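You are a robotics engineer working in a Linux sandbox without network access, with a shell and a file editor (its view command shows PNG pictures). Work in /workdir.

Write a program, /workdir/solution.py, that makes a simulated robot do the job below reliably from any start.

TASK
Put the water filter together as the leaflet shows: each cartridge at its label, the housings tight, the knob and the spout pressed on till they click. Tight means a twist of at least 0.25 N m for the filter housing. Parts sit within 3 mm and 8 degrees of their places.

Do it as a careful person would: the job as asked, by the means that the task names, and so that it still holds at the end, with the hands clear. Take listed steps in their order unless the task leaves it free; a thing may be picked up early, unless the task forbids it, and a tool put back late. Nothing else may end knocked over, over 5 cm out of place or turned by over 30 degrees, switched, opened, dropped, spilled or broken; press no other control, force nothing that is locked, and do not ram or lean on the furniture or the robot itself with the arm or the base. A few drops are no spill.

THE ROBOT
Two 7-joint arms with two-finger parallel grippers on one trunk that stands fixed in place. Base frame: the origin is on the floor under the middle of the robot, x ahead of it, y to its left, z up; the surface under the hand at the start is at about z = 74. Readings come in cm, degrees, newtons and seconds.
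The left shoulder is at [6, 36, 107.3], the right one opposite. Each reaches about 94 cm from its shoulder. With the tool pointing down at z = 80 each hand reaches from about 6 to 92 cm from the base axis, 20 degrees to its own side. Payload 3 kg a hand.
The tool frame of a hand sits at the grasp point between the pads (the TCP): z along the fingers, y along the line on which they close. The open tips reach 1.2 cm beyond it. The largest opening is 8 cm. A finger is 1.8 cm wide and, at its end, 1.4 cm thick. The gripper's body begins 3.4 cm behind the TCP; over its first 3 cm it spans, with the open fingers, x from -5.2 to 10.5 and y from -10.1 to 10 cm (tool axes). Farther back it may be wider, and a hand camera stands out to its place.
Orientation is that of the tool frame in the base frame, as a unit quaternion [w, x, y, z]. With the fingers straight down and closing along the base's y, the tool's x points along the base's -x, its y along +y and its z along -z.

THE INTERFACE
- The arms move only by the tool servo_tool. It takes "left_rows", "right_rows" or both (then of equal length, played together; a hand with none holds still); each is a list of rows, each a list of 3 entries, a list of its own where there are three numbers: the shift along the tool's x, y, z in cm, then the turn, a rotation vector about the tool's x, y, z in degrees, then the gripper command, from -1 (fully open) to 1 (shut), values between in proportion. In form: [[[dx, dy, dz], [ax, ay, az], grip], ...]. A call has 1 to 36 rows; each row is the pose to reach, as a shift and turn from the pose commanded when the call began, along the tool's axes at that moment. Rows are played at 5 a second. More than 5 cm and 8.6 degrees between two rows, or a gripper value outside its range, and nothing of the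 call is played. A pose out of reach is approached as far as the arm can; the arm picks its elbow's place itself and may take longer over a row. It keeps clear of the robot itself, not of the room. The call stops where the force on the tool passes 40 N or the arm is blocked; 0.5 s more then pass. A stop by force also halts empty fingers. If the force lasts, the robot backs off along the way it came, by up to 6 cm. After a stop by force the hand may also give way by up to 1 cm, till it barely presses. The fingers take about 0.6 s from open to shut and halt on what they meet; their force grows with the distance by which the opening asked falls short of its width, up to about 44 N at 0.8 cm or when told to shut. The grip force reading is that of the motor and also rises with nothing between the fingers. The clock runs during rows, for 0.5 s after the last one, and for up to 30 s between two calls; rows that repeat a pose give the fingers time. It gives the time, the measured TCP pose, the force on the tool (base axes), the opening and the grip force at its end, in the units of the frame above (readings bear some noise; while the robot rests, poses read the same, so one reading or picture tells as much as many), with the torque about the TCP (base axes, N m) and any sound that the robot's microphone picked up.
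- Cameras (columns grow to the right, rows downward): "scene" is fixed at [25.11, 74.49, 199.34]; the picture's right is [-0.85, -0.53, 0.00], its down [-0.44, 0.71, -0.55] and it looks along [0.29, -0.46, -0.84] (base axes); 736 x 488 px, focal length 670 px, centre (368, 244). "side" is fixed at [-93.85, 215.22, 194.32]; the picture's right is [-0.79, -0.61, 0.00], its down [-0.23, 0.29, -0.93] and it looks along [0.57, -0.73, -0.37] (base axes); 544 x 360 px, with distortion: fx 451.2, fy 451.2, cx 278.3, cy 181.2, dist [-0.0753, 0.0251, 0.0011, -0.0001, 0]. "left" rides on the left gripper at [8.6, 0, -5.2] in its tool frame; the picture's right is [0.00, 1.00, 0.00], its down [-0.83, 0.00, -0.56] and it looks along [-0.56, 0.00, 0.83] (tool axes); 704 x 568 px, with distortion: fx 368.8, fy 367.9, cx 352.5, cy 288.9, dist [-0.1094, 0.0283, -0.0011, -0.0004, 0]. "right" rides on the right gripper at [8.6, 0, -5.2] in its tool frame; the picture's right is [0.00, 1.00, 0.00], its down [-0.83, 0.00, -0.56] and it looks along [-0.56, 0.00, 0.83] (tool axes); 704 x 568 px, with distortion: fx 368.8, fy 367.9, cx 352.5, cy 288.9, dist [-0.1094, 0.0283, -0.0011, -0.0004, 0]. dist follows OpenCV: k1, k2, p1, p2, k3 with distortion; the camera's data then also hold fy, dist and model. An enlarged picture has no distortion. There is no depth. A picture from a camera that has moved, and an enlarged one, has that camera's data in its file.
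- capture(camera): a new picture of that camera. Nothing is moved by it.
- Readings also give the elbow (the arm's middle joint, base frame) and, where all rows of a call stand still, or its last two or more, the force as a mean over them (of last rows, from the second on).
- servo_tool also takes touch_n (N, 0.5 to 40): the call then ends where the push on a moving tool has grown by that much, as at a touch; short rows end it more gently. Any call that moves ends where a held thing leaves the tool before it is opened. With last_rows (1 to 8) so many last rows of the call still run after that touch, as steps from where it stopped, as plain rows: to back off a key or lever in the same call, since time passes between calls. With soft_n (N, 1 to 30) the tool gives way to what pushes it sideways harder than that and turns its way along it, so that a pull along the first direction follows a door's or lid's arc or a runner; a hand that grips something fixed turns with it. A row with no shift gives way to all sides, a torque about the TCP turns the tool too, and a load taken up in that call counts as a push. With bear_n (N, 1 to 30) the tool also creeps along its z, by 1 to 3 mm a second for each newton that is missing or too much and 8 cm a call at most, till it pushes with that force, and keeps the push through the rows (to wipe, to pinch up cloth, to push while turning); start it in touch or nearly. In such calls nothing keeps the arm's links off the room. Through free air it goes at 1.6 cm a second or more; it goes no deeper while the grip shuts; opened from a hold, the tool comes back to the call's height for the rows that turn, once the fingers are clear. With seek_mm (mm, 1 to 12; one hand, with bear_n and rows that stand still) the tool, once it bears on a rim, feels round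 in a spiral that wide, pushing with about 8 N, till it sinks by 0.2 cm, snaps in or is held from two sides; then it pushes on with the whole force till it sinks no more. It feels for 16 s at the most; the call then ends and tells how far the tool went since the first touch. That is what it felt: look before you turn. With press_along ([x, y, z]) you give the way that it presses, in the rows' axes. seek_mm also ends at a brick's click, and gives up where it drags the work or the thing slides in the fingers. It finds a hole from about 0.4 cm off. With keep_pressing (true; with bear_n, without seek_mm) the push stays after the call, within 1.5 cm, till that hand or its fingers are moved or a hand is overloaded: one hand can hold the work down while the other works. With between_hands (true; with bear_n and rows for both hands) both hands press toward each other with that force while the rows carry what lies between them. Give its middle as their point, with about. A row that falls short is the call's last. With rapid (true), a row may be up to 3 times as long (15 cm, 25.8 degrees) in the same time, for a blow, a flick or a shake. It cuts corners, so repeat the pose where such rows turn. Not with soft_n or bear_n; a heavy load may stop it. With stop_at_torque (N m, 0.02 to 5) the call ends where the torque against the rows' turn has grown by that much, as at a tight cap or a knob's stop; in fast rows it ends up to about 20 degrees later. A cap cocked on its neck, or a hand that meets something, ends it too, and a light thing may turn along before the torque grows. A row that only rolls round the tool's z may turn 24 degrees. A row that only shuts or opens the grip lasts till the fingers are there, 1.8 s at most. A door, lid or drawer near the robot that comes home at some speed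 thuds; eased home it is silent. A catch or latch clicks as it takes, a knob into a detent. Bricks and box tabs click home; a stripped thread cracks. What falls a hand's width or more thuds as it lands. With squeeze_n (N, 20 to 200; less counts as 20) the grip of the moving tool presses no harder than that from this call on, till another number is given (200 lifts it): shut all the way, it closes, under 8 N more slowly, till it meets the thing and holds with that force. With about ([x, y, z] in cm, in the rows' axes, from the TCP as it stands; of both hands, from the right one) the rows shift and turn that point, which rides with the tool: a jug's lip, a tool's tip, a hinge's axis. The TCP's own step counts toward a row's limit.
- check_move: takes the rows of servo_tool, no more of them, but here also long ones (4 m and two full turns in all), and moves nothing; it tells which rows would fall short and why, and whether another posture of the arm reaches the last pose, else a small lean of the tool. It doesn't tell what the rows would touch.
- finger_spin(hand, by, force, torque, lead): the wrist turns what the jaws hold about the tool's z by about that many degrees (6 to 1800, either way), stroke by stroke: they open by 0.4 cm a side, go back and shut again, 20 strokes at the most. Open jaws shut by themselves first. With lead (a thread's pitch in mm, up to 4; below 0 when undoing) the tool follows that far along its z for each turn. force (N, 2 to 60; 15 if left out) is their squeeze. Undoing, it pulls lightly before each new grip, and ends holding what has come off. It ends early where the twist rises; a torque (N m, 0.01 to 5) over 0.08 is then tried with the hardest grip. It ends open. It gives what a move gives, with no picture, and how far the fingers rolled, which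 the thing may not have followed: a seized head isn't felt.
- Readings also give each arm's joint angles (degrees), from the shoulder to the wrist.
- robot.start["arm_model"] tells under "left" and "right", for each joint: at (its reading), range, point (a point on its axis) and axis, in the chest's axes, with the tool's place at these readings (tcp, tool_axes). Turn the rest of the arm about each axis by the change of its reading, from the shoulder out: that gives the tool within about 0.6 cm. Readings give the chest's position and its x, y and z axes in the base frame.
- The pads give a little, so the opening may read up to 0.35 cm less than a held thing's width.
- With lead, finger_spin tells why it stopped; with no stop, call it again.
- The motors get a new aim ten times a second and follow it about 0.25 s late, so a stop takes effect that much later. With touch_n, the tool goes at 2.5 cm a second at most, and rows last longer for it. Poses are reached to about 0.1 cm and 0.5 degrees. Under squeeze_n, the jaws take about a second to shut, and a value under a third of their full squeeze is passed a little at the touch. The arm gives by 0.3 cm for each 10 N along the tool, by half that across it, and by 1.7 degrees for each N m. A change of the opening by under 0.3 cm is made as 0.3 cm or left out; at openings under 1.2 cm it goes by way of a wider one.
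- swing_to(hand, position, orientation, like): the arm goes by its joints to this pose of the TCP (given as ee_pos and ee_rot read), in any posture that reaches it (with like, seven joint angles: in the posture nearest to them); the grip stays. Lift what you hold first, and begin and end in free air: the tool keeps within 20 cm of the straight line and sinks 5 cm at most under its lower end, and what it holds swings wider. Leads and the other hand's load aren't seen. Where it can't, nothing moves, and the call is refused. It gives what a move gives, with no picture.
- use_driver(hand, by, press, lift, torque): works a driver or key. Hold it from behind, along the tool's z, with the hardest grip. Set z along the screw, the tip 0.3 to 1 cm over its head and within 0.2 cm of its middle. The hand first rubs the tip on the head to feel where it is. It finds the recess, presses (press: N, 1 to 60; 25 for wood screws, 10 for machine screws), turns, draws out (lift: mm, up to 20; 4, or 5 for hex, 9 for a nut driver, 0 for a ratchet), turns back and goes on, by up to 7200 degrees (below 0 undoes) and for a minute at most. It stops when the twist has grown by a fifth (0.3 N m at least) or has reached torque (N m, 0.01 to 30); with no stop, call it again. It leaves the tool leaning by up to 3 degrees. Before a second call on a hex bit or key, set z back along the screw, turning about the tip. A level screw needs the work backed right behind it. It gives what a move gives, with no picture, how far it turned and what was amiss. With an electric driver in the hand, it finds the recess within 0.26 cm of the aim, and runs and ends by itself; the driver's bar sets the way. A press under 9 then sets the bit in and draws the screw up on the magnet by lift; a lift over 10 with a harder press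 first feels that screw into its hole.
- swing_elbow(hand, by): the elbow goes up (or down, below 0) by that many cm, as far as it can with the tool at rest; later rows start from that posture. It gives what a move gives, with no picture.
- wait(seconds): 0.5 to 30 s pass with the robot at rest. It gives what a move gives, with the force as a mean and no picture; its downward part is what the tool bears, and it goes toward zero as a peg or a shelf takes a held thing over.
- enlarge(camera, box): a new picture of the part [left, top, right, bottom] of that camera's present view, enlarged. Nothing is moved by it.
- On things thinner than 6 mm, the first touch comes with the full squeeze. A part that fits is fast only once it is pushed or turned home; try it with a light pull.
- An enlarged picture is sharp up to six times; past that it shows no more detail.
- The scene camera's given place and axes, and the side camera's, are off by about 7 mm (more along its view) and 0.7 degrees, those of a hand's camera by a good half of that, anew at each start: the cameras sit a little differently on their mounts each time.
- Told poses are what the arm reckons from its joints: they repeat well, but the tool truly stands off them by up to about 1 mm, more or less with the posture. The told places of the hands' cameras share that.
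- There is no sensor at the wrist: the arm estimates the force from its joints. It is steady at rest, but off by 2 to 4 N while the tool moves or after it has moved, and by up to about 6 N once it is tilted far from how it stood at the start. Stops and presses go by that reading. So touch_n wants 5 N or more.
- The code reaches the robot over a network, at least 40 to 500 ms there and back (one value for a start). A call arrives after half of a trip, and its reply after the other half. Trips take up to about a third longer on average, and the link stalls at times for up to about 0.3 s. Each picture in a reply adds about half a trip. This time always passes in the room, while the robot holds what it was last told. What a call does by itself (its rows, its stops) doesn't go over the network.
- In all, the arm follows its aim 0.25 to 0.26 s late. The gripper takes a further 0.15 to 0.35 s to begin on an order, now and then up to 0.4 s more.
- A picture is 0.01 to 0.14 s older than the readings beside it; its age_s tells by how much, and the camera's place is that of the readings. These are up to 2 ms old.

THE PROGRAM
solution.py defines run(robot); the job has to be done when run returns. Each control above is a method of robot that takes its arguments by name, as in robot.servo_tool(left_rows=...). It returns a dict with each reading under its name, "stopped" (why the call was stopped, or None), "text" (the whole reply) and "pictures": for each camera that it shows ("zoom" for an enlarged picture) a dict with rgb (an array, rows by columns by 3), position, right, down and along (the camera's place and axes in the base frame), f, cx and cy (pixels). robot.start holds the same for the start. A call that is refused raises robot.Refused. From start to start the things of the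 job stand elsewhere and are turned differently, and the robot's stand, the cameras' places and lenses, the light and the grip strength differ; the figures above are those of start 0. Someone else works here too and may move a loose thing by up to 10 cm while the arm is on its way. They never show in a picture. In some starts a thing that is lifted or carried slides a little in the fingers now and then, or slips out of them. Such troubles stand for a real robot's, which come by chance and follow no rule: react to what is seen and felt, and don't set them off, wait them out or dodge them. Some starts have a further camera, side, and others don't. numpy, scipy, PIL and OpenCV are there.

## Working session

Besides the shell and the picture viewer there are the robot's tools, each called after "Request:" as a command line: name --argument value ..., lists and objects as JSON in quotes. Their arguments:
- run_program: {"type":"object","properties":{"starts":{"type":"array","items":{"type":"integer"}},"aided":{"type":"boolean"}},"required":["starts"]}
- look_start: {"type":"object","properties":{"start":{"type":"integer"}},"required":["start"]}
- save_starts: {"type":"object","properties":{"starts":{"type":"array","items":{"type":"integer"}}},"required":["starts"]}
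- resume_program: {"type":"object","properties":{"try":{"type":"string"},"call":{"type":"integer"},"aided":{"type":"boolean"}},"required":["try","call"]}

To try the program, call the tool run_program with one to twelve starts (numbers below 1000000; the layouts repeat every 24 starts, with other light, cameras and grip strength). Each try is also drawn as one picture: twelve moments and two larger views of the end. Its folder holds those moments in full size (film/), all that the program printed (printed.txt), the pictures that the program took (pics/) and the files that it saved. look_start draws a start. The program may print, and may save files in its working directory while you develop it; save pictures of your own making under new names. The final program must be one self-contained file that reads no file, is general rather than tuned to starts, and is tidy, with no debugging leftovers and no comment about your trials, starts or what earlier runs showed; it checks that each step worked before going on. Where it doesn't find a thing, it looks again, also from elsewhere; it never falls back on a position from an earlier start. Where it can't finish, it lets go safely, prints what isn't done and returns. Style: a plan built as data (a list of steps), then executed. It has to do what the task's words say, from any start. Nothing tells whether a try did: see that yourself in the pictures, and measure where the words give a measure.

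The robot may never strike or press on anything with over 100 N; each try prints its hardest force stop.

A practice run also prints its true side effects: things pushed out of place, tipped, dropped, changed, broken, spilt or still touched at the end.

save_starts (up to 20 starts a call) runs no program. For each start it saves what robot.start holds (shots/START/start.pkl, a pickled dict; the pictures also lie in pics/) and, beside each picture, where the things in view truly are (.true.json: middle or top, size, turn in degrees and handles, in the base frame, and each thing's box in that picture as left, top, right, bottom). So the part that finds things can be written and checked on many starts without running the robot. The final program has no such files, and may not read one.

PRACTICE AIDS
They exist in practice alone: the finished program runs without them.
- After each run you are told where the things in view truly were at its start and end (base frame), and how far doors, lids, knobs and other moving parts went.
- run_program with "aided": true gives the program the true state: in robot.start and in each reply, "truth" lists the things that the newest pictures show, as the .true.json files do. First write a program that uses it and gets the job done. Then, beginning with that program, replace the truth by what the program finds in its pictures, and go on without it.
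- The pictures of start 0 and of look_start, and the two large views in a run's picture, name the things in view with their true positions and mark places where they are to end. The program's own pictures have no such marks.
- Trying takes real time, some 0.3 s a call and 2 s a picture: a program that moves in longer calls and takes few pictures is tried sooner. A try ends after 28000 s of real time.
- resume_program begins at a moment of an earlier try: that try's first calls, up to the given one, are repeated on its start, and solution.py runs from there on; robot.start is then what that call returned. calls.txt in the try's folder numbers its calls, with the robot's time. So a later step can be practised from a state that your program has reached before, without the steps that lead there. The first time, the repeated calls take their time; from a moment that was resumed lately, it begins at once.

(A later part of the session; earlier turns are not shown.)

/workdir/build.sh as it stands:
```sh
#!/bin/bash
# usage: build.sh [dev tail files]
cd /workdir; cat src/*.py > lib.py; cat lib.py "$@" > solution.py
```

```bash
cd /workdir; diff -r src_037 src | head -400
```

```text
diff -r src_037/10_geometry.py src/10_geometry.py
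66c66,67
<         return Pose(self.place(other.p), self.R @ other.R)
---
>         R = self.R @ other.R
>         return Pose(self.place(other.p), 1.5 * R - 0.5 * R @ R.T @ R)       # keeps rounding errors from growing
diff -r src_037/20_arm.py src/20_arm.py
296c296
<             return np.where(room < 0, -9, np.hstack([fingers - 1.2, load - 1.2, rest - 0.7]).min(1))
---
>             return np.where(room < 0, -9, np.hstack([fingers - 1.2, load - 0.95, rest - 0.7]).min(1))
303,304c303,306
<         for least, detour, rise in product(margins, (None, 0.75, 0.55), (0, 3, 6, 10, 14, 19, 25, 32)):
<             over = [Pose(np.append(pose.p[:2], max(pose.p[2], floor + rise)), pose.R) for pose in (start, goal)]
---
>         ways = [(detour, rise, rise) for detour, rise in product((None, 0.75, 0.55), (0, 3, 6, 10, 14, 19, 25, 32))]
>         for least, (detour, *rises) in product(margins, ways + list(product((0.75, 0.55), (14, 19, 25), (6,)))):
>             over = [Pose(np.append(pose.p[:2], max(pose.p[2], floor + rise)), pose.R)
>                     for pose, rise in zip((start, goal), rises)]
307,309c309,310
<                 hub = (over[0].p + over[1].p) / 2 * (1, 0.7, 1)
<                 hub[0] = max(detour * hub[0], 42)
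<                 middle = [Pose(hub, start.R), Pose(hub, goal.R)]
---
>                 x, y, _ = (start.p + goal.p) / 2
>                 middle = [Pose(np.array([max(detour * x, 42), 0.7 * y, pose.p[2]]), pose.R) for pose in over]
diff -r src_037/50_parts.py src/50_parts.py
201c201,202
<     return Pose(pose.p, swing(Z, axis)), share - 0.15
---
>     propped = kind.half > 2 and abs(axis[2]) < 0.25
>     return Pose(pose.p, swing(Z, axis)), share - (0.05 if propped else 0.15)
diff -r src_037/60_scene.py src/60_scene.py
83c83
<         if share < 0.55:
---
>         if share < (0.4 if length(pose.p - self.base.p) < 0.4 else 0.55):
diff -r src_037/70_planning.py src/70_planning.py
8c8,9
< STROKE = 1.6            # in radii of the part that is rolled
---
> ROLL_STARTS = (-0.3, 0, 0.2)        # where a stroke meets a lying part: how many radii ahead of its top
> ROLL_END = 0.5
217,218c218,222
< def strokes_to_grip(scene, arm, part, way):
<     """How many strokes roll a lying part along way till it can be gripped; None if it meets something first."""
---
> def roll_to_grip(scene, arm, part, way):
>     """How far a lying part has to roll along way till it can be gripped; None if it meets something first."""
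>     def gaps(thing):
>         return clearances(*carried(stack([level(0, 0, 0)]), thing.balls), solids)[0]
> 
220,223c224,226
<     now = clearances(*carried(stack([level(0, 0, 0)]), part.balls), solids)[0]
<     for strokes in range(1, 6):
<         rolled = Thing(kind, part.pose.shifted(strokes * STROKE / 2 * kind.radius * way))
<         if (clearances(*carried(stack([level(0, 0, 0)]), rolled.balls), solids)[0] < np.minimum(now, 0) - 0.4).any():
---
>     for distance in 0.8 * kind.radius * np.arange(1, 6):
>         rolled = Thing(kind, part.pose.shifted(distance * way))
>         if (gaps(rolled) < np.minimum(gaps(part), 0) - 0.4).any():
226c229
<             return strokes
---
>             return distance
230,232c233,235
< def fingertips_at(points):
<     """A stack of tool poses, leaning in many ways, that put the shut fingers' lowest corner at these points."""
<     leans = [0 * Z] + [lean * heading(side) for lean in (20, 35, 50) for side in range(0, 360, 30)]
---
> def fingertips_at(points, solids):
>     """The stack of tool poses that put the shut fingers' lowest corner at these points and keep the hand free."""
>     leans = [0 * Z] + [lean * heading(side) for lean in (20, 35, 45, 55) for side in range(0, 360, 20)]
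235c238,240
<     return Pose(np.vstack([point - corners for point in points]), np.tile(turns, (len(points), 1, 1)))
---
>     poses = Pose(np.vstack([point - corners for point in points]), np.tile(turns, (len(points), 1, 1)))
>     near = [solid for solid in solids if solid.distance(points).min() < 25]
>     return poses.item(clearances(*carried(poses, BODY_BALLS), near).min(1) > 0)
244,256c249,261
<         strokes = strokes_to_grip(scene, arm, part, way)
<         if strokes is None:
<             continue
<         picks = fingertips_at(part.pose.p + kind.radius * (0.95 * Z - 0.3 * way)
<                               + np.outer((-0.4, 0, 0.4), kind.half * axis))
<         puts = picks.shifted(STROKE * kind.radius * way)
<         costs = arm.strain(picks, solids, 0, RISES)
<         costs += 2 * abs(picks.R[:, :, 1] @ way) + abs(part.pose.local(picks.p)[:, 2]) / 2
<         live = costs < np.inf
<         costs[live] += arm.strain(puts.item(live), solids, 0, RISES) if live.any() else 0
<         k = costs.argmin()
<         if costs[k] < np.inf:
<             found.append(Move(costs[k] + 5 * strokes, arm, part, 0, picks.item(k), puts.item(k)))
---
>         distance = roll_to_grip(scene, arm, part, way)
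>         for start, off in product(ROLL_STARTS, (0, 0.4, 0.75)) if distance else ():
>             top = part.pose.p + kind.radius * (np.sqrt(1 - start ** 2) * Z + start * way)
>             picks = fingertips_at(top + np.outer(np.unique((-off, off)), kind.half * axis), solids)
>             puts = picks.shifted(2 * (ROLL_END - start) * kind.radius * way)
>             costs = arm.strain(picks, solids, 0, RISES) + 2 * abs(picks.R[:, :, 1] @ way)
>             live = costs < np.inf
>             if live.any():
>                 costs[live] += arm.strain(puts.item(live), solids, 0, RISES)
>                 k = costs.argmin()
>                 if costs[k] < np.inf:
>                     found.append(Move(costs[k] + 2 * distance, arm, part, 0, picks.item(k), puts.item(k)))
>                     break
diff -r src_037/80_fitting.py src/80_fitting.py
80a81,85
> def feel_round(arm):
>     """Lets the held part find its way off the rim on which it stands."""
>     arm.play([arm.pose] * 4, bear_n=8, seek_mm=4, press_along=downward(arm))
> 
> 
91c96
<         arm.play([arm.pose] * 4, bear_n=8, seek_mm=4, press_along=downward(arm))
---
>         feel_round(arm)
115a121
>     """Sets the housing on the start of its thread and turns it till the twist rises; the hand has to sink with it."""
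117c123,126
<     for _ in range(4):
---
>     if arm.pose.p[2] > goal.p[2] + 0.12:
>         feel_round(arm)
>     fault = "the housing does not get tight"
>     for spins in range(3):
119,121c128,135
<         arm.opening = arm.width
<         tight = "rose to the torque" in arm.reply["text"]
<         if tight:
---
>         sunk = goal.p[2] - arm.pose.p[2]
>         if "rose to the torque" in arm.reply["text"]:
>             fault = None
>             if spins == 0 and sunk < 0.3:
>                 fault = "the housing sits cocked on its neck"
>                 arm.order("finger_spin", hand=arm.name, by=-900, force=35, torque=0.8, lead=-3)
>             break
>         if sunk < -0.15:
123,128d136
<     if tight and arm.pose.p[2] > goal.p[2] - 0.3:
<         arm.order("finger_spin", hand=arm.name, by=-720, force=35, torque=0.8, lead=-3)
<         take_firmly(arm, HOUSING)
<         arm.line(arm.pose.shifted(10 * Z), step=0.8, touch_n=12)
<         arm.unwind()
<         raise Setback("the housing sits cocked on its neck")
131,132c139,140
<     if not tight:
<         raise Setback("the housing does not get tight")
---
>     if fault:
>         raise Setback(fault)
diff -r src_037/90_job.py src/90_job.py
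110c110
<         arm.opening = move.opening
---
>         arm.grip(move.opening)
151,152c151,153
<             scene.track_base([view if arm.held.shape.hole else view.without([arm.pose.place(arm.held.balls[:, :3])])],
<                              scene.solids())
---
>             if arm.held.shape is not SEAL:
>                 view = view.without([arm.pose.place(arm.held.balls[:, :3])])
>             scene.track_base([view], scene.solids())
168c169,171
<             step.fit(arm, Pose(np.append(arm.pose.p[:2], goal.p[2]), arm.pose.R))
---
>             goal = Pose(np.append(arm.pose.p[:2], goal.p[2]), arm.pose.R)
>             arm.line(goal.shifted(0.7 * Z), step=0.15, touch_n=6)
>             step.fit(arm, goal)
229,230c232,235
<         arm.line(pick.shifted(-0.5 * Z), step=0.3, touch_n=5)
<         arm.line(arm.pose.shifted(stroke), step=0.25, bear_n=6, press_along=downward(arm))
---
>         arm.line(pick.shifted(0.4 * Z), step=0.3)
>         arm.creep(pick.shifted(-0.7 * Z), 0.2, 6)
>         arm.play([arm.pose] * 4 + arm.between(arm.pose, arm.pose.shifted(stroke), 0.25, 6),
>                  bear_n=7, press_along=downward(arm))
266c271
<         """Lowers the held part where it was taken, or right below the hand if there is no way there."""
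---
>         """Lowers the held part where it was taken, or right below the hand if it is fast or there is no way there."""
268d272
<         arm.line(arm.pose.shifted(3 * Z), step=1)
269a274,275
>             if not arm.line(arm.pose.shifted(3 * Z), step=0.4, touch_n=8):
>                 raise Setback(f"the {arm.held.shape.name} is fast")
```

Request:
run_program --starts '[141,136,138,139,120,121,123,124,125,127,128,130]'

```text
start 141: the program ran to its end; ended at 1820 s after 931 calls; force stops 1, the hardest at 40 N; side effects: none; picture: runs/039_start141/film.png
truly, at the start (base frame, cm): filter base middle [72.3, -2.2, 77.1], turned -93.0 degrees; housing seal middle [64.8, 39.0, 76.3], turned -86.0 degrees; sediment cartridge middle [86.9, 33.5, 78.7], turned -148.0 degrees; housing seal middle [65.5, 30.5, 76.3], turned -86.0 degrees; carbon cartridge middle [85.4, 26.8, 78.7], turned -112.0 degrees; housing seal middle [66.1, 22.0, 76.3], turned -86.0 degrees; mineral cartridge middle [85.8, 42.8, 78.7], turned 135.0 degrees; spout collar middle [76.6, -41.4, 75.9], turned -135.0 degrees; filter housing middle [76.9, -24.7, 80.8], turned -90.0 degrees; filter housing middle [91.0, -29.4, 76.9], turned -162.0 degrees; filter housing middle [68.5, -59.1, 76.9], turned 90.0 degrees; flow knob middle [58.4, -21.7, 75.4], turned -94.0 degrees; swivel spout middle [65.7, -41.0, 83.2], turned -90.0 degrees; cartridge board middle [70.5, 30.9, 75.2], turned -86.0 degrees
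truly, at the end (base frame, cm): filter base middle [71.9, -2.3, 77.1], turned -97.0 degrees; housing seal middle [73.3, 9.6, 77.7], turned -122.0 degrees; sediment cartridge middle [73.2, 9.6, 82.2], turned -79.0 degrees; housing seal middle [72.2, 1.2, 77.7], turned -93.0 degrees; carbon cartridge middle [72.3, 1.1, 82.2], turned -74.0 degrees; housing seal middle [71.4, -7.2, 77.7], turned -99.0 degrees; mineral cartridge middle [71.4, -7.3, 82.2], turned 144.0 degrees; spout collar middle [67.6, -14.4, 78.2], turned 112.0 degrees; filter housing middle [72.3, 1.2, 83.5], turned 62.0 degrees; filter housing middle [73.3, 9.6, 83.5], turned 30.0 degrees; filter housing middle [71.3, -7.3, 83.5], turned 160.0 degrees; flow knob middle [74.0, -15.1, 78.6], turned 168.0 degrees; swivel spout middle [64.2, -14.0, 85.6], turned -97.0 degrees
housing tight on neck 3: the right hand has no free way to [ 73. -55.  87.]
housing tight on neck 3: the right hand was stopped on its way: stopped in row 3 (right hand): the force on the tool passed its limit at 40 N (the readings are from after the stop); the commanded pose is now the measured one

start 136: the program ran to its end; ended at 1574 s after 791 calls; force stops 1, the hardest at 40 N; side effects: none; picture: runs/039_start136/film.png
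truly, at the start (base frame, cm): filter base middle [66.4, -1.5, 77.1], turned -90.0 degrees; housing seal middle [62.1, 41.1, 76.3], turned -89.0 degrees; sediment cartridge middle [80.2, 27.7, 78.7], turned -31.0 degrees; housing seal middle [62.2, 32.6, 76.3], turned -89.0 degrees; carbon cartridge middle [74.6, 21.2, 79.9], turned -91.0 degrees; housing seal middle [62.4, 24.1, 76.3], turned -89.0 degrees; mineral cartridge middle [70.4, 33.7, 79.9], turned 151.0 degrees; spout collar middle [53.0, -36.4, 74.7], turned 137.0 degrees; filter housing middle [69.9, -24.2, 78.1], turned -19.0 degrees; filter housing middle [77.5, -32.7, 78.0], turned 21.0 degrees; filter housing middle [71.3, -56.8, 76.9], turned -119.0 degrees; flow knob middle [59.6, -24.7, 76.3], turned 43.0 degrees; swivel spout middle [62.2, -41.1, 83.2], turned -89.0 degrees; cartridge board middle [67.2, 32.7, 75.2], turned -89.0 degrees; housing board middle [67.9, -33.5, 76.3], turned -89.0 degrees
truly, at the end (base frame, cm): filter base middle [65.7, -1.4, 77.1], turned -93.0 degrees; housing seal middle [65.9, 2.1, 77.7], turned -116.0 degrees; sediment cartridge middle [66.4, 10.6, 82.2], turned -41.0 degrees; housing seal middle [66.3, 10.5, 77.7], turned -99.0 degrees; carbon cartridge middle [65.9, 2.1, 82.2], turned -87.0 degrees; housing seal middle [65.4, -6.3, 77.7], turned -96.0 degrees; mineral cartridge middle [65.5, -6.3, 82.2], turned 148.0 degrees; spout collar middle [62.3, -13.7, 78.2], turned -7.0 degrees; filter housing middle [66.4, 10.6, 83.5], turned -139.0 degrees; filter housing middle [65.9, 2.1, 83.5], turned -109.0 degrees; filter housing middle [65.4, -6.4, 83.5], turned -17.0 degrees; flow knob middle [68.6, -14.1, 78.6], turned -6.0 degrees; swivel spout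 middle [58.7, -13.6, 85.6], turned -92.0 degrees

start 138: the program ran to its end; ended at 1950 s after 1008 calls; force stops 0; side effects: none; picture: runs/039_start138/film.png
truly, at the start (base frame, cm): filter base middle [66.4, -1.5, 77.1], turned -90.0 degrees; housing seal middle [62.3, 40.4, 76.3], turned -90.0 degrees; sediment cartridge middle [83.7, 25.7, 75.9], turned 90.0 degrees; housing seal middle [62.3, 31.9, 76.3], turned -90.0 degrees; carbon cartridge middle [70.4, 21.0, 79.9], turned 162.0 degrees; housing seal middle [62.3, 23.4, 76.3], turned -90.0 degrees; mineral cartridge middle [82.3, 35.2, 78.7], turned 156.0 degrees; spout collar middle [54.8, -24.7, 74.7], turned -159.0 degrees; filter housing middle [68.8, -22.3, 78.1], turned 176.0 degrees; filter housing middle [75.1, -32.5, 78.1], turned 83.0 degrees; filter housing middle [76.3, -49.8, 76.9], turned 174.0 degrees; flow knob middle [63.1, -30.6, 76.3], turned -69.0 degrees; swivel spout middle [61.6, -40.5, 83.2], turned -90.0 degrees; housing board middle [67.4, -33.0, 76.3], turned -90.0 degrees; cartridge board middle [67.3, 31.9, 75.2], turned -90.0 degrees
truly, at the end (base frame, cm): filter base middle [65.8, -1.4, 77.1], turned -96.0 degrees; housing seal middle [67.0, 10.5, 77.7], turned -84.0 degrees; sediment cartridge middle [66.9, 10.6, 82.2], turned 80.0 degrees; housing seal middle [65.4, -6.3, 77.7], turned -118.0 degrees; carbon cartridge middle [66.1, 2.1, 82.2], turned 157.0 degrees; housing seal middle [66.2, 2.2, 77.7], turned -106.0 degrees; mineral cartridge middle [65.3, -6.3, 82.2], turned 152.0 degrees; spout collar middle [61.7, -13.5, 78.2], turned 120.0 degrees; filter housing middle [67.0, 10.6, 83.5], turned 44.0 degrees; filter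 housing middle [66.1, 2.1, 83.5], turned -112.0 degrees; filter housing middle [65.3, -6.3, 83.5], turned 103.0 degrees; flow knob middle [68.1, -14.2, 78.6], turned -125.0 degrees; swivel spout middle [58.3, -13.2, 85.6], turned -95.0 degrees
seal round neck 1: the left hand was stopped on its way: stopped in row 7 (left hand): the held thing left the tool; the commanded pose is now the measured one
cartridge at label 1: the sediment cartridge is not where it was
housing tight on neck 1: the right hand was stopped on its way: stopped in row 4 (right hand): the held thing left the tool; the commanded pose is now the measured one

start 139: the program ran to its end; ended at 1743 s after 780 calls; force stops 0; side effects: none; picture: runs/039_start139/film.png
truly, at the start (base frame, cm): filter base middle [66.4, -0.1, 77.1], turned -93.0 degrees; housing seal middle [62.2, 40.8, 76.3], turned -92.0 degrees; sediment cartridge middle [76.1, 31.9, 79.9], turned 97.0 degrees; housing seal middle [61.9, 32.3, 76.3], turned -92.0 degrees; carbon cartridge middle [75.6, 25.0, 79.9], turned 51.0 degrees; housing seal middle [61.7, 23.8, 76.3], turned -92.0 degrees; mineral cartridge middle [71.6, 46.4, 78.7], turned 13.0 degrees; spout collar middle [60.7, -35.1, 75.9], turned 0.0 degrees; filter housing middle [72.9, -24.2, 80.8], turned -90.0 degrees; filter housing middle [72.8, -34.6, 78.1], turned -116.0 degrees; filter housing middle [66.8, -51.6, 76.9], turned -127.0 degrees; flow knob middle [53.9, -30.9, 75.1], turned -68.0 degrees; swivel spout middle [61.6, -40.5, 83.2], turned -90.0 degrees; cartridge board middle [66.9, 32.1, 75.2], turned -92.0 degrees; housing board middle [67.4, -33.0, 76.3], turned -90.0 degrees
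truly, at the end (base frame, cm): filter base middle [66.2, -0.2, 77.1], turned -94.0 degrees; housing seal middle [67.2, 11.8, 77.7], turned -43.0 degrees; sediment cartridge middle [67.1, 11.8, 82.2], turned 56.0 degrees; housing seal middle [66.4, 3.3, 77.7], turned -117.0 degrees; carbon cartridge middle [66.4, 3.3, 82.2], turned 46.0 degrees; housing seal middle [65.9, -5.1, 77.7], turned -70.0 degrees; mineral cartridge middle [65.9, -5.1, 82.2], turned 9.0 degrees; spout collar middle [62.4, -12.4, 78.2], turned 166.0 degrees; filter housing middle [67.1, 11.8, 83.5], turned 79.0 degrees; filter housing middle [66.5, 3.3, 83.5], turned -16.0 degrees; filter housing middle [65.8, -5.1, 83.5], turned 78.0 degrees; flow knob middle [68.8, -12.9, 78.6], turned -132.0 degrees; swivel spout middle [59.0, -12.2, 85.6], turned -94.0 degrees
seal round neck 1: the seal does not sit at its place

start 120: the program ran to its end; ended at 1426 s after 731 calls; force stops 0; side effects: none; picture: runs/039_start120/film.png
truly, at the start (base frame, cm): filter base middle [68.6, 4.6, 77.1], turned -84.0 degrees; housing seal middle [63.3, 45.0, 76.3], turned -95.0 degrees; sediment cartridge middle [75.8, 37.2, 79.9], turned -57.0 degrees; housing seal middle [62.5, 36.5, 76.3], turned -95.0 degrees; carbon cartridge middle [74.8, 26.6, 79.9], turned -159.0 degrees; housing seal middle [61.8, 28.1, 76.3], turned -95.0 degrees; mineral cartridge middle [75.9, 45.8, 79.9], turned -137.0 degrees; spout collar middle [80.6, -36.5, 74.7], turned -17.0 degrees; filter housing middle [72.4, -19.3, 80.8], turned -89.0 degrees; filter housing middle [73.3, -30.5, 78.1], turned 82.0 degrees; filter housing middle [71.5, -52.4, 76.9], turned 101.0 degrees; flow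 knob middle [59.6, -27.7, 76.3], turned 2.0 degrees; swivel spout middle [61.5, -35.9, 83.2], turned -89.0 degrees; housing board middle [67.1, -28.2, 76.3], turned -89.0 degrees; cartridge board middle [67.5, 36.1, 75.2], turned -95.0 degrees
truly, at the end (base frame, cm): filter base middle [68.2, 4.6, 77.1], turned -87.0 degrees; housing seal middle [67.6, 16.5, 77.7], turned -53.0 degrees; sediment cartridge middle [67.5, 16.6, 82.2], turned -99.0 degrees; housing seal middle [68.0, 8.1, 77.7], turned -69.0 degrees; carbon cartridge middle [68.0, 8.1, 82.2], turned -155.0 degrees; housing seal middle [68.6, -0.3, 77.7], turned -90.0 degrees; mineral cartridge middle [68.5, -0.4, 82.2], turned -134.0 degrees; spout collar middle [66.2, -8.0, 78.2], turned 18.0 degrees; filter housing middle [68.0, 8.1, 83.5], turned 63.0 degrees; filter housing middle [67.6, 16.6, 83.5], turned -160.0 degrees; filter housing middle [68.5, -0.4, 83.5], turned 7.0 degrees; flow knob middle [72.5, -7.7, 78.6], turned 148.0 degrees; swivel spout middle [62.6, -8.3, 85.6], turned -85.0 degrees

start 121: the program ran to its end; ended at 1644 s after 808 calls; force stops 0; side effects: none; picture: runs/039_start121/film.png
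truly, at the start (base frame, cm): filter base middle [74.2, -0.9, 77.1], turned -86.0 degrees; housing seal middle [74.1, 39.1, 76.3], turned -97.0 degrees; sediment cartridge middle [86.3, 27.9, 79.9], turned 14.0 degrees; housing seal middle [73.1, 30.6, 76.3], turned -97.0 degrees; carbon cartridge middle [86.1, 18.5, 79.9], turned -153.0 degrees; housing seal middle [72.1, 22.2, 76.3], turned -97.0 degrees; mineral cartridge middle [80.8, 32.9, 79.9], turned 2.0 degrees; spout collar middle [65.3, -29.1, 75.5], turned 66.0 degrees; filter housing middle [75.0, -25.0, 78.0], turned 179.0 degrees; filter housing middle [92.2, -35.6, 76.9], turned -31.0 degrees; filter housing middle [77.7, -47.6, 77.7], turned -158.0 degrees; flow knob middle [68.4, -24.1, 76.3], turned 27.0 degrees; swivel spout middle [68.5, -40.0, 83.2], turned -99.0 degrees; cartridge board middle [78.0, 30.1, 75.2], turned -97.0 degrees
truly, at the end (base frame, cm): filter base middle [73.6, -1.0, 77.1], turned -89.0 degrees; housing seal middle [73.3, 10.9, 77.7], turned -125.0 degrees; sediment cartridge middle [73.3, 11.0, 82.2], turned 30.0 degrees; housing seal middle [73.4, 2.5, 77.7], turned -118.0 degrees; carbon cartridge middle [73.5, 2.5, 82.2], turned -122.0 degrees; housing seal middle [73.8, -6.0, 77.7], turned -87.0 degrees; mineral cartridge middle [73.8, -6.0, 82.2], turned 21.0 degrees; spout collar middle [71.1, -13.5, 78.2], turned -11.0 degrees; filter housing middle [73.5, 2.5, 83.5], turned 149.0 degrees; filter housing middle [73.7, -6.0, 83.5], turned -72.0 degrees; filter housing middle [73.3, 11.0, 83.5], turned 89.0 degrees; flow knob middle [77.5, -13.4, 78.6], turned -10.0 degrees; swivel spout middle [67.6, -13.8, 85.6], turned -87.0 degrees
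cartridge at label 3: the left hand was stopped on its way: stopped in row 7 (left hand): the held thing left the tool; the commanded pose is now the measured one

start 123: the program ran to its end; ended at 1757 s after 1023 calls; force stops 1, the hardest at 40 N; side effects: filter housing is still touched; picture: runs/039_start123/film.png
truly, at the start (base frame, cm): filter base middle [65.7, 0.0, 77.1], turned -90.0 degrees; housing seal middle [61.0, 40.3, 76.3], turned -96.0 degrees; sediment cartridge middle [80.2, 33.3, 78.7], turned 113.0 degrees; housing seal middle [60.0, 31.8, 76.3], turned -96.0 degrees; carbon cartridge middle [66.9, 26.0, 79.9], turned -1.0 degrees; housing seal middle [59.1, 23.4, 76.3], turned -96.0 degrees; mineral cartridge middle [69.5, 40.1, 79.9], turned 70.0 degrees; spout collar middle [54.2, -6.5, 74.7], turned 49.0 degrees; filter housing middle [73.9, -23.8, 77.9], turned -168.0 degrees; filter housing middle [82.0, -38.8, 77.4], turned -61.0 degrees; filter housing middle [74.0, -50.8, 76.9], turned 14.0 degrees; flow knob middle [63.1, -22.9, 76.3], turned -117.0 degrees; swivel spout middle [61.6, -40.5, 83.2], turned -90.0 degrees; cartridge board middle [65.0, 31.3, 75.2], turned -96.0 degrees; housing board middle [67.4, -33.0, 76.3], turned -90.0 degrees; water filter leaflet middle [90.3, -2.8, 87.3], turned -90.0 degrees
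truly, at the end (base frame, cm): filter base middle [65.5, 0.0, 77.1], turned -91.0 degrees; housing seal middle [65.7, 11.9, 77.7], turned -33.0 degrees; sediment cartridge middle [65.6, 11.9, 82.2], turned 111.0 degrees; housing seal middle [65.6, 3.4, 77.7], turned -139.0 degrees; carbon cartridge middle [65.5, 3.4, 82.2], turned -24.0 degrees; housing seal middle [65.5, -5.0, 77.7], turned -114.0 degrees; mineral cartridge middle [65.4, -5.0, 82.2], turned 67.0 degrees; spout collar middle [54.2, -6.2, 74.7], turned 49.0 degrees; filter housing middle [65.6, 11.9, 83.5], turned 83.0 degrees; filter housing middle [65.5, 3.5, 83.5], turned -92.0 degrees; filter housing middle [18.7, -11.6, 74.7], turned 170.0 degrees; flow knob middle [63.1, -22.9, 76.3], turned -117.0 degrees; swivel spout middle [61.6, -40.5, 83.2], turned -90.0 degrees; cartridge board middle [65.0, 31.3, 75.2], turned -96.0 degrees
housing tight on neck 3: the right hand was stopped on its way: stopped in row 9 (right hand): the force on the tool passed its limit at 40 N (the readings are from after the stop); the commanded pose is now the measured one
housing tight on neck 3: no part for it can be taken
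housing tight on neck 3: no part for it can be taken
housing tight on neck 3: no part for it can be taken
housing tight on neck 3: no part for it can be taken
housing tight on neck 3: no part for it can be taken
housing tight on neck 3: no part for it can be taken
housing tight on neck 3: no part for it can be taken
housing tight on neck 3: no part for it can be taken
housing tight on neck 3: no part for it can be taken
housing tight on neck 3: no part for it can be taken
housing tight on neck 3: no part for it can be taken
Not done: housing tight on neck 3; knob clicked on its stem; collar over the socket; spout clicked into the socket

start 124: the program ran to its end; ended at 1373 s after 719 calls; force stops 0; side effects: none; picture: runs/039_start124/film.png
truly, at the start (base frame, cm): filter base middle [66.6, -1.2, 77.1], turned -85.0 degrees; housing seal middle [62.4, 38.5, 76.3], turned -90.0 degrees; sediment cartridge middle [70.6, 25.5, 79.9], turned 79.0 degrees; housing seal middle [62.4, 30.0, 76.3], turned -90.0 degrees; carbon cartridge middle [82.6, 21.8, 75.9], turned 88.0 degrees; housing seal middle [62.4, 21.5, 76.3], turned -90.0 degrees; mineral cartridge middle [81.6, 30.1, 78.7], turned -140.0 degrees; spout collar middle [52.5, -39.3, 74.7], turned 9.0 degrees; filter housing middle [69.1, -23.9, 78.1], turned 16.0 degrees; filter housing middle [73.6, -32.3, 80.8], turned -88.0 degrees; filter housing middle [75.2, -40.2, 78.0], turned -4.0 degrees; flow knob middle [55.4, -24.2, 75.1], turned -2.0 degrees; swivel spout middle [62.5, -40.0, 83.2], turned -88.0 degrees; cartridge board middle [67.4, 30.0, 75.2], turned -90.0 degrees; housing board middle [68.1, -32.4, 76.3], turned -88.0 degrees
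truly, at the end (base frame, cm): filter base middle [66.4, -1.3, 77.1], turned -89.0 degrees; housing seal middle [66.3, 10.7, 77.7], turned -132.0 degrees; sediment cartridge middle [66.1, 10.7, 82.2], turned 80.0 degrees; housing seal middle [66.4, 2.2, 77.7], turned -114.0 degrees; carbon cartridge middle [66.3, 2.2, 82.2], turned -144.0 degrees; housing seal middle [66.6, -6.2, 77.7], turned -104.0 degrees; mineral cartridge middle [66.6, -6.2, 82.2], turned -138.0 degrees; spout collar middle [63.9, -13.8, 78.2], turned -163.0 degrees; filter housing middle [66.3, 2.2, 83.5], turned -167.0 degrees; filter housing middle [66.2, 10.7, 83.5], turned 86.0 degrees; filter housing middle [66.5, -6.3, 83.5], turned 91.0 degrees; flow knob middle [70.2, -13.7, 78.6], turned -24.0 degrees; swivel spout middle [60.3, -13.9, 85.6], turned -89.0 degrees

start 125: the program ran to its end; ended at 2069 s after 1090 calls; force stops 0; side effects: none; picture: runs/039_start125/film.png
truly, at the start (base frame, cm): filter base middle [64.7, -11.1, 77.1], turned -88.0 degrees; housing seal middle [61.6, 31.0, 76.3], turned -85.0 degrees; sediment cartridge middle [82.1, 20.1, 78.7], turned -163.0 degrees; housing seal middle [62.3, 22.5, 76.3], turned -85.0 degrees; carbon cartridge middle [75.6, 13.2, 79.9], turned 69.0 degrees; housing seal middle [63.0, 14.1, 76.3], turned -85.0 degrees; mineral cartridge middle [70.3, 41.9, 75.9], turned -176.0 degrees; spout collar middle [54.5, -35.9, 74.7], turned 39.0 degrees; filter housing middle [72.9, -34.2, 80.8], turned -90.0 degrees; filter housing middle [82.2, -38.9, 76.8], turned 15.0 degrees; filter housing middle [80.6, -48.1, 77.5], turned 67.0 degrees; flow knob middle [63.6, -28.5, 75.4], turned 2.0 degrees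; swivel spout middle [61.6, -50.5, 83.2], turned -90.0 degrees; cartridge board middle [67.3, 22.9, 75.2], turned -85.0 degrees; housing board middle [67.4, -43.0, 76.3], turned -90.0 degrees
truly, at the end (base frame, cm): filter base middle [64.6, -11.1, 77.1], turned -90.0 degrees; housing seal middle [64.5, 0.9, 77.7], turned 44.0 degrees; sediment cartridge middle [64.5, 0.9, 82.2], turned -156.0 degrees; housing seal middle [64.6, -7.5, 77.7], turned 109.0 degrees; carbon cartridge middle [64.5, -7.6, 82.2], turned 85.0 degrees; housing seal middle [64.5, -16.0, 77.7], turned -83.0 degrees; mineral cartridge middle [64.6, -16.1, 82.2], turned -70.0 degrees; spout collar middle [61.8, -23.6, 78.2], turned -36.0 degrees; filter housing middle [64.6, 0.9, 83.5], turned 85.0 degrees; filter housing middle [64.6, -16.1, 83.5], turned 132.0 degrees; filter housing middle [64.6, -7.6, 83.5], turned 106.0 degrees; flow knob middle [68.2, -23.6, 78.6], turned 147.0 degrees; swivel spout middle [58.3, -23.6, 85.6], turned -89.0 degrees
seal round neck 2: the right hand was stopped on its way: stopped in row 10 (right hand): the held thing left the tool; the commanded pose is now the measured one
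seal round neck 1: the seal is not where it was
seal round neck 1: the left hand was stopped on its way: stopped in row 22 (left hand): the held thing left the tool; the commanded pose is now the measured one
housing tight on neck 3: the right hand was stopped on its way: stopped in row 4 (right hand): the held thing left the tool; the commanded pose is now the measured one

start 127: the program ran to its end; ended at 1673 s after 835 calls; force stops 0; side effects: none; picture: runs/039_start127/film.png
truly, at the start (base frame, cm): filter base middle [68.6, -0.6, 77.1], turned -85.0 degrees; housing seal middle [61.6, 38.0, 76.3], turned -90.0 degrees; sediment cartridge middle [82.8, 34.1, 78.7], turned 51.0 degrees; housing seal middle [61.7, 29.5, 76.3], turned -90.0 degrees; carbon cartridge middle [81.3, 23.5, 78.7], turned 2.0 degrees; housing seal middle [61.7, 21.0, 76.3], turned -90.0 degrees; mineral cartridge middle [74.3, 49.8, 75.9], turned 179.0 degrees; spout collar middle [55.1, -24.6, 74.7], turned 139.0 degrees; filter housing middle [74.8, -23.9, 78.0], turned 125.0 degrees; filter housing middle [71.7, -34.5, 78.1], turned -128.0 degrees; filter housing middle [80.3, -41.8, 77.6], turned 76.0 degrees; flow knob middle [60.8, -23.5, 76.3], turned -172.0 degrees; swivel spout middle [61.6, -40.5, 83.2], turned -90.0 degrees; cartridge board middle [66.7, 29.5, 75.2], turned -90.0 degrees; housing board middle [67.4, -33.0, 76.3], turned -90.0 degrees
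truly, at the end (base frame, cm): filter base middle [68.4, -0.5, 77.1], turned -86.0 degrees; housing seal middle [67.7, 11.5, 77.7], turned -36.0 degrees; sediment cartridge middle [67.6, 11.4, 82.2], turned 24.0 degrees; housing seal middle [68.2, 2.9, 77.7], turned -112.0 degrees; carbon cartridge middle [68.2, 2.9, 82.2], turned 36.0 degrees; housing seal middle [68.7, -5.5, 77.7], turned -90.0 degrees; mineral cartridge middle [68.8, -5.5, 82.2], turned -126.0 degrees; spout collar middle [66.4, -13.1, 78.2], turned 84.0 degrees; filter housing middle [67.7, 11.4, 83.5], turned 112.0 degrees; filter housing middle [68.7, -5.5, 83.5], turned 91.0 degrees; filter housing middle [68.2, 3.0, 83.5], turned 39.0 degrees; flow knob middle [72.8, -12.8, 78.6], turned 154.0 degrees; swivel spout middle [62.9, -13.5, 85.6], turned -85.0 degrees
seal round neck 1: the seal does not sit at its place

start 128: the program ran to its end; ended at 1358 s after 726 calls; force stops 0; side effects: none; picture: runs/039_start128/film.png
truly, at the start (base frame, cm): filter base middle [65.1, 4.7, 77.1], turned -95.0 degrees; housing seal middle [62.4, 43.5, 76.3], turned -90.0 degrees; sediment cartridge middle [74.9, 38.4, 79.9], turned 106.0 degrees; housing seal middle [62.4, 35.0, 76.3], turned -90.0 degrees; carbon cartridge middle [73.7, 28.1, 79.9], turned 125.0 degrees; housing seal middle [62.4, 26.5, 76.3], turned -90.0 degrees; mineral cartridge middle [81.3, 40.1, 78.7], turned -64.0 degrees; spout collar middle [52.6, -9.9, 74.7], turned 1.0 degrees; filter housing middle [75.5, -19.3, 78.0], turned 148.0 degrees; filter housing middle [72.9, -28.0, 80.8], turned -90.0 degrees; filter housing middle [81.5, -40.8, 76.9], turned 69.0 degrees; flow knob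 middle [64.7, -22.2, 76.3], turned -155.0 degrees; swivel spout middle [61.6, -35.5, 83.2], turned -90.0 degrees; cartridge board middle [67.4, 35.0, 75.2], turned -90.0 degrees; housing board middle [67.4, -28.0, 76.3], turned -90.0 degrees
truly, at the end (base frame, cm): filter base middle [64.9, 4.8, 77.1], turned -97.0 degrees; housing seal middle [66.4, 16.7, 77.7], turned -54.0 degrees; sediment cartridge middle [66.4, 16.7, 82.2], turned 69.0 degrees; housing seal middle [64.2, 0.0, 77.7], turned -121.0 degrees; carbon cartridge middle [65.3, 8.2, 82.2], turned 118.0 degrees; housing seal middle [65.3, 8.2, 77.7], turned -113.0 degrees; mineral cartridge middle [64.2, -0.1, 82.2], turned -71.0 degrees; spout collar middle [60.5, -7.3, 78.2], turned 1.0 degrees; filter housing middle [64.3, -0.2, 83.5], turned -118.0 degrees; filter housing middle [65.4, 8.3, 83.5], turned 74.0 degrees; filter housing middle [66.5, 16.7, 83.5], turned 130.0 degrees; flow knob middle [66.9, -8.1, 78.6], turned 169.0 degrees; swivel spout middle [57.1, -6.8, 85.6], turned -97.0 degrees

start 130: the program ran to its end; ended at 1765 s after 776 calls; force stops 0; side effects: none; picture: runs/039_start130/film.png
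truly, at the start (base frame, cm): filter base middle [63.4, -11.7, 77.1], turned -90.0 degrees; housing seal middle [61.5, 30.2, 76.3], turned -94.0 degrees; sediment cartridge middle [78.7, 25.3, 78.7], turned 53.0 degrees; housing seal middle [60.9, 21.7, 76.3], turned -94.0 degrees; carbon cartridge middle [77.6, 14.3, 78.7], turned 145.0 degrees; housing seal middle [60.3, 13.2, 76.3], turned -94.0 degrees; mineral cartridge middle [82.4, 34.3, 75.9], turned 108.0 degrees; spout collar middle [71.7, -60.7, 74.7], turned 57.0 degrees; filter housing middle [72.3, -33.6, 80.8], turned -90.0 degrees; filter housing middle [72.3, -42.4, 80.8], turned -90.0 degrees; filter housing middle [80.7, -45.7, 77.5], turned -41.0 degrees; flow knob middle [53.5, -31.5, 75.1], turned 105.0 degrees; swivel spout middle [61.0, -49.9, 83.2], turned -90.0 degrees; housing board middle [66.8, -42.4, 76.3], turned -90.0 degrees; water filter leaflet middle [91.8, -11.1, 87.3], turned -90.0 degrees; cartridge board middle [65.9, 21.3, 75.2], turned -94.0 degrees
truly, at the end (base frame, cm): filter base middle [63.5, -11.8, 77.1], turned -91.0 degrees; housing seal middle [63.8, 0.3, 77.7], turned -109.0 degrees; sediment cartridge middle [63.7, 0.2, 82.2], turned 22.0 degrees; housing seal middle [63.5, -8.3, 77.7], turned -84.0 degrees; carbon cartridge middle [63.5, -8.2, 82.2], turned 160.0 degrees; housing seal middle [63.5, -16.7, 77.7], turned -148.0 degrees; mineral cartridge middle [63.4, -16.8, 82.2], turned 160.0 degrees; spout collar middle [60.4, -24.1, 78.2], turned -26.0 degrees; filter housing middle [63.7, 0.2, 83.5], turned 104.0 degrees; filter housing middle [63.5, -8.3, 83.5], turned 83.0 degrees; filter housing middle [63.4, -16.8, 83.5], turned -106.0 degrees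; flow knob middle [66.8, -24.3, 78.6], turned 83.0 degrees; swivel spout middle [56.9, -24.2, 85.6], turned -91.0 degrees
seal round neck 3: the seal slipped out of the fingers
```

```bash
cd /workdir; cp -r src src_039; ./build.sh; grep -n '!!!' runs/039_start123/log.txt | head -20; grep -n '!!!' runs/039_start141/log.txt; cat dev/show.sh
```

```text
275: 1080 c572  !!! housing tight on neck 3: the right hand was stopped on its way: stopped in row 9 (right hand): the force on the tool passed its limit at 40 N (the readings are from after the stop); the commanded pose is now the measured one
286: 1141 c621  !!! housing tight on neck 3: no part for it can be taken
293: 1209 c661  !!! housing tight on neck 3: no part for it can be taken
300: 1276 c701  !!! housing tight on neck 3: no part for it can be taken
307: 1343 c741  !!! housing tight on neck 3: no part for it can be taken
314: 1409 c781  !!! housing tight on neck 3: no part for it can be taken
321: 1473 c821  !!! housing tight on neck 3: no part for it can be taken
328: 1526 c861  !!! housing tight on neck 3: no part for it can be taken
335: 1580 c901  !!! housing tight on neck 3: no part for it can be taken
342: 1636 c941  !!! housing tight on neck 3: no part for it can be taken
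349: 1690 c981  !!! housing tight on neck 3: no part for it can be taken
356: 1744 c1021 !!! housing tight on neck 3: no part for it can be taken
357: 1744 c1021 !!! Not done: housing tight on neck 3; knob clicked on its stem; collar over the socket; spout clicked into the socket
262: 1050 c547  !!! housing tight on neck 3: the right hand has no free way to [ 73. -55.  87.]
294: 1197 c628  !!! housing tight on neck 3: the right hand was stopped on its way: stopped in row 3 (right hand): the force on the tool passed its limit at 40 N (the readings are from after the stop); the commanded pose is now the measured one
#!/bin/bash
# show.sh run from to : compact log between calls
awk -v a=$2 -v b=$3 '{c=substr($2,2)+0; if(c>=a && c<=b) print}' runs/$1/log.txt | grep -v "swing_\|^ *[0-9]* c[0-9]* *       [a-z]* *[a-z]* \[\|wait\|fit track \|fit track_base\|check_seat\|finge" | sed 's/stopped in.*changed by.*/TOUCH/; s/servo//; s/  */ /g' | cut -c1-${4:-190}
```

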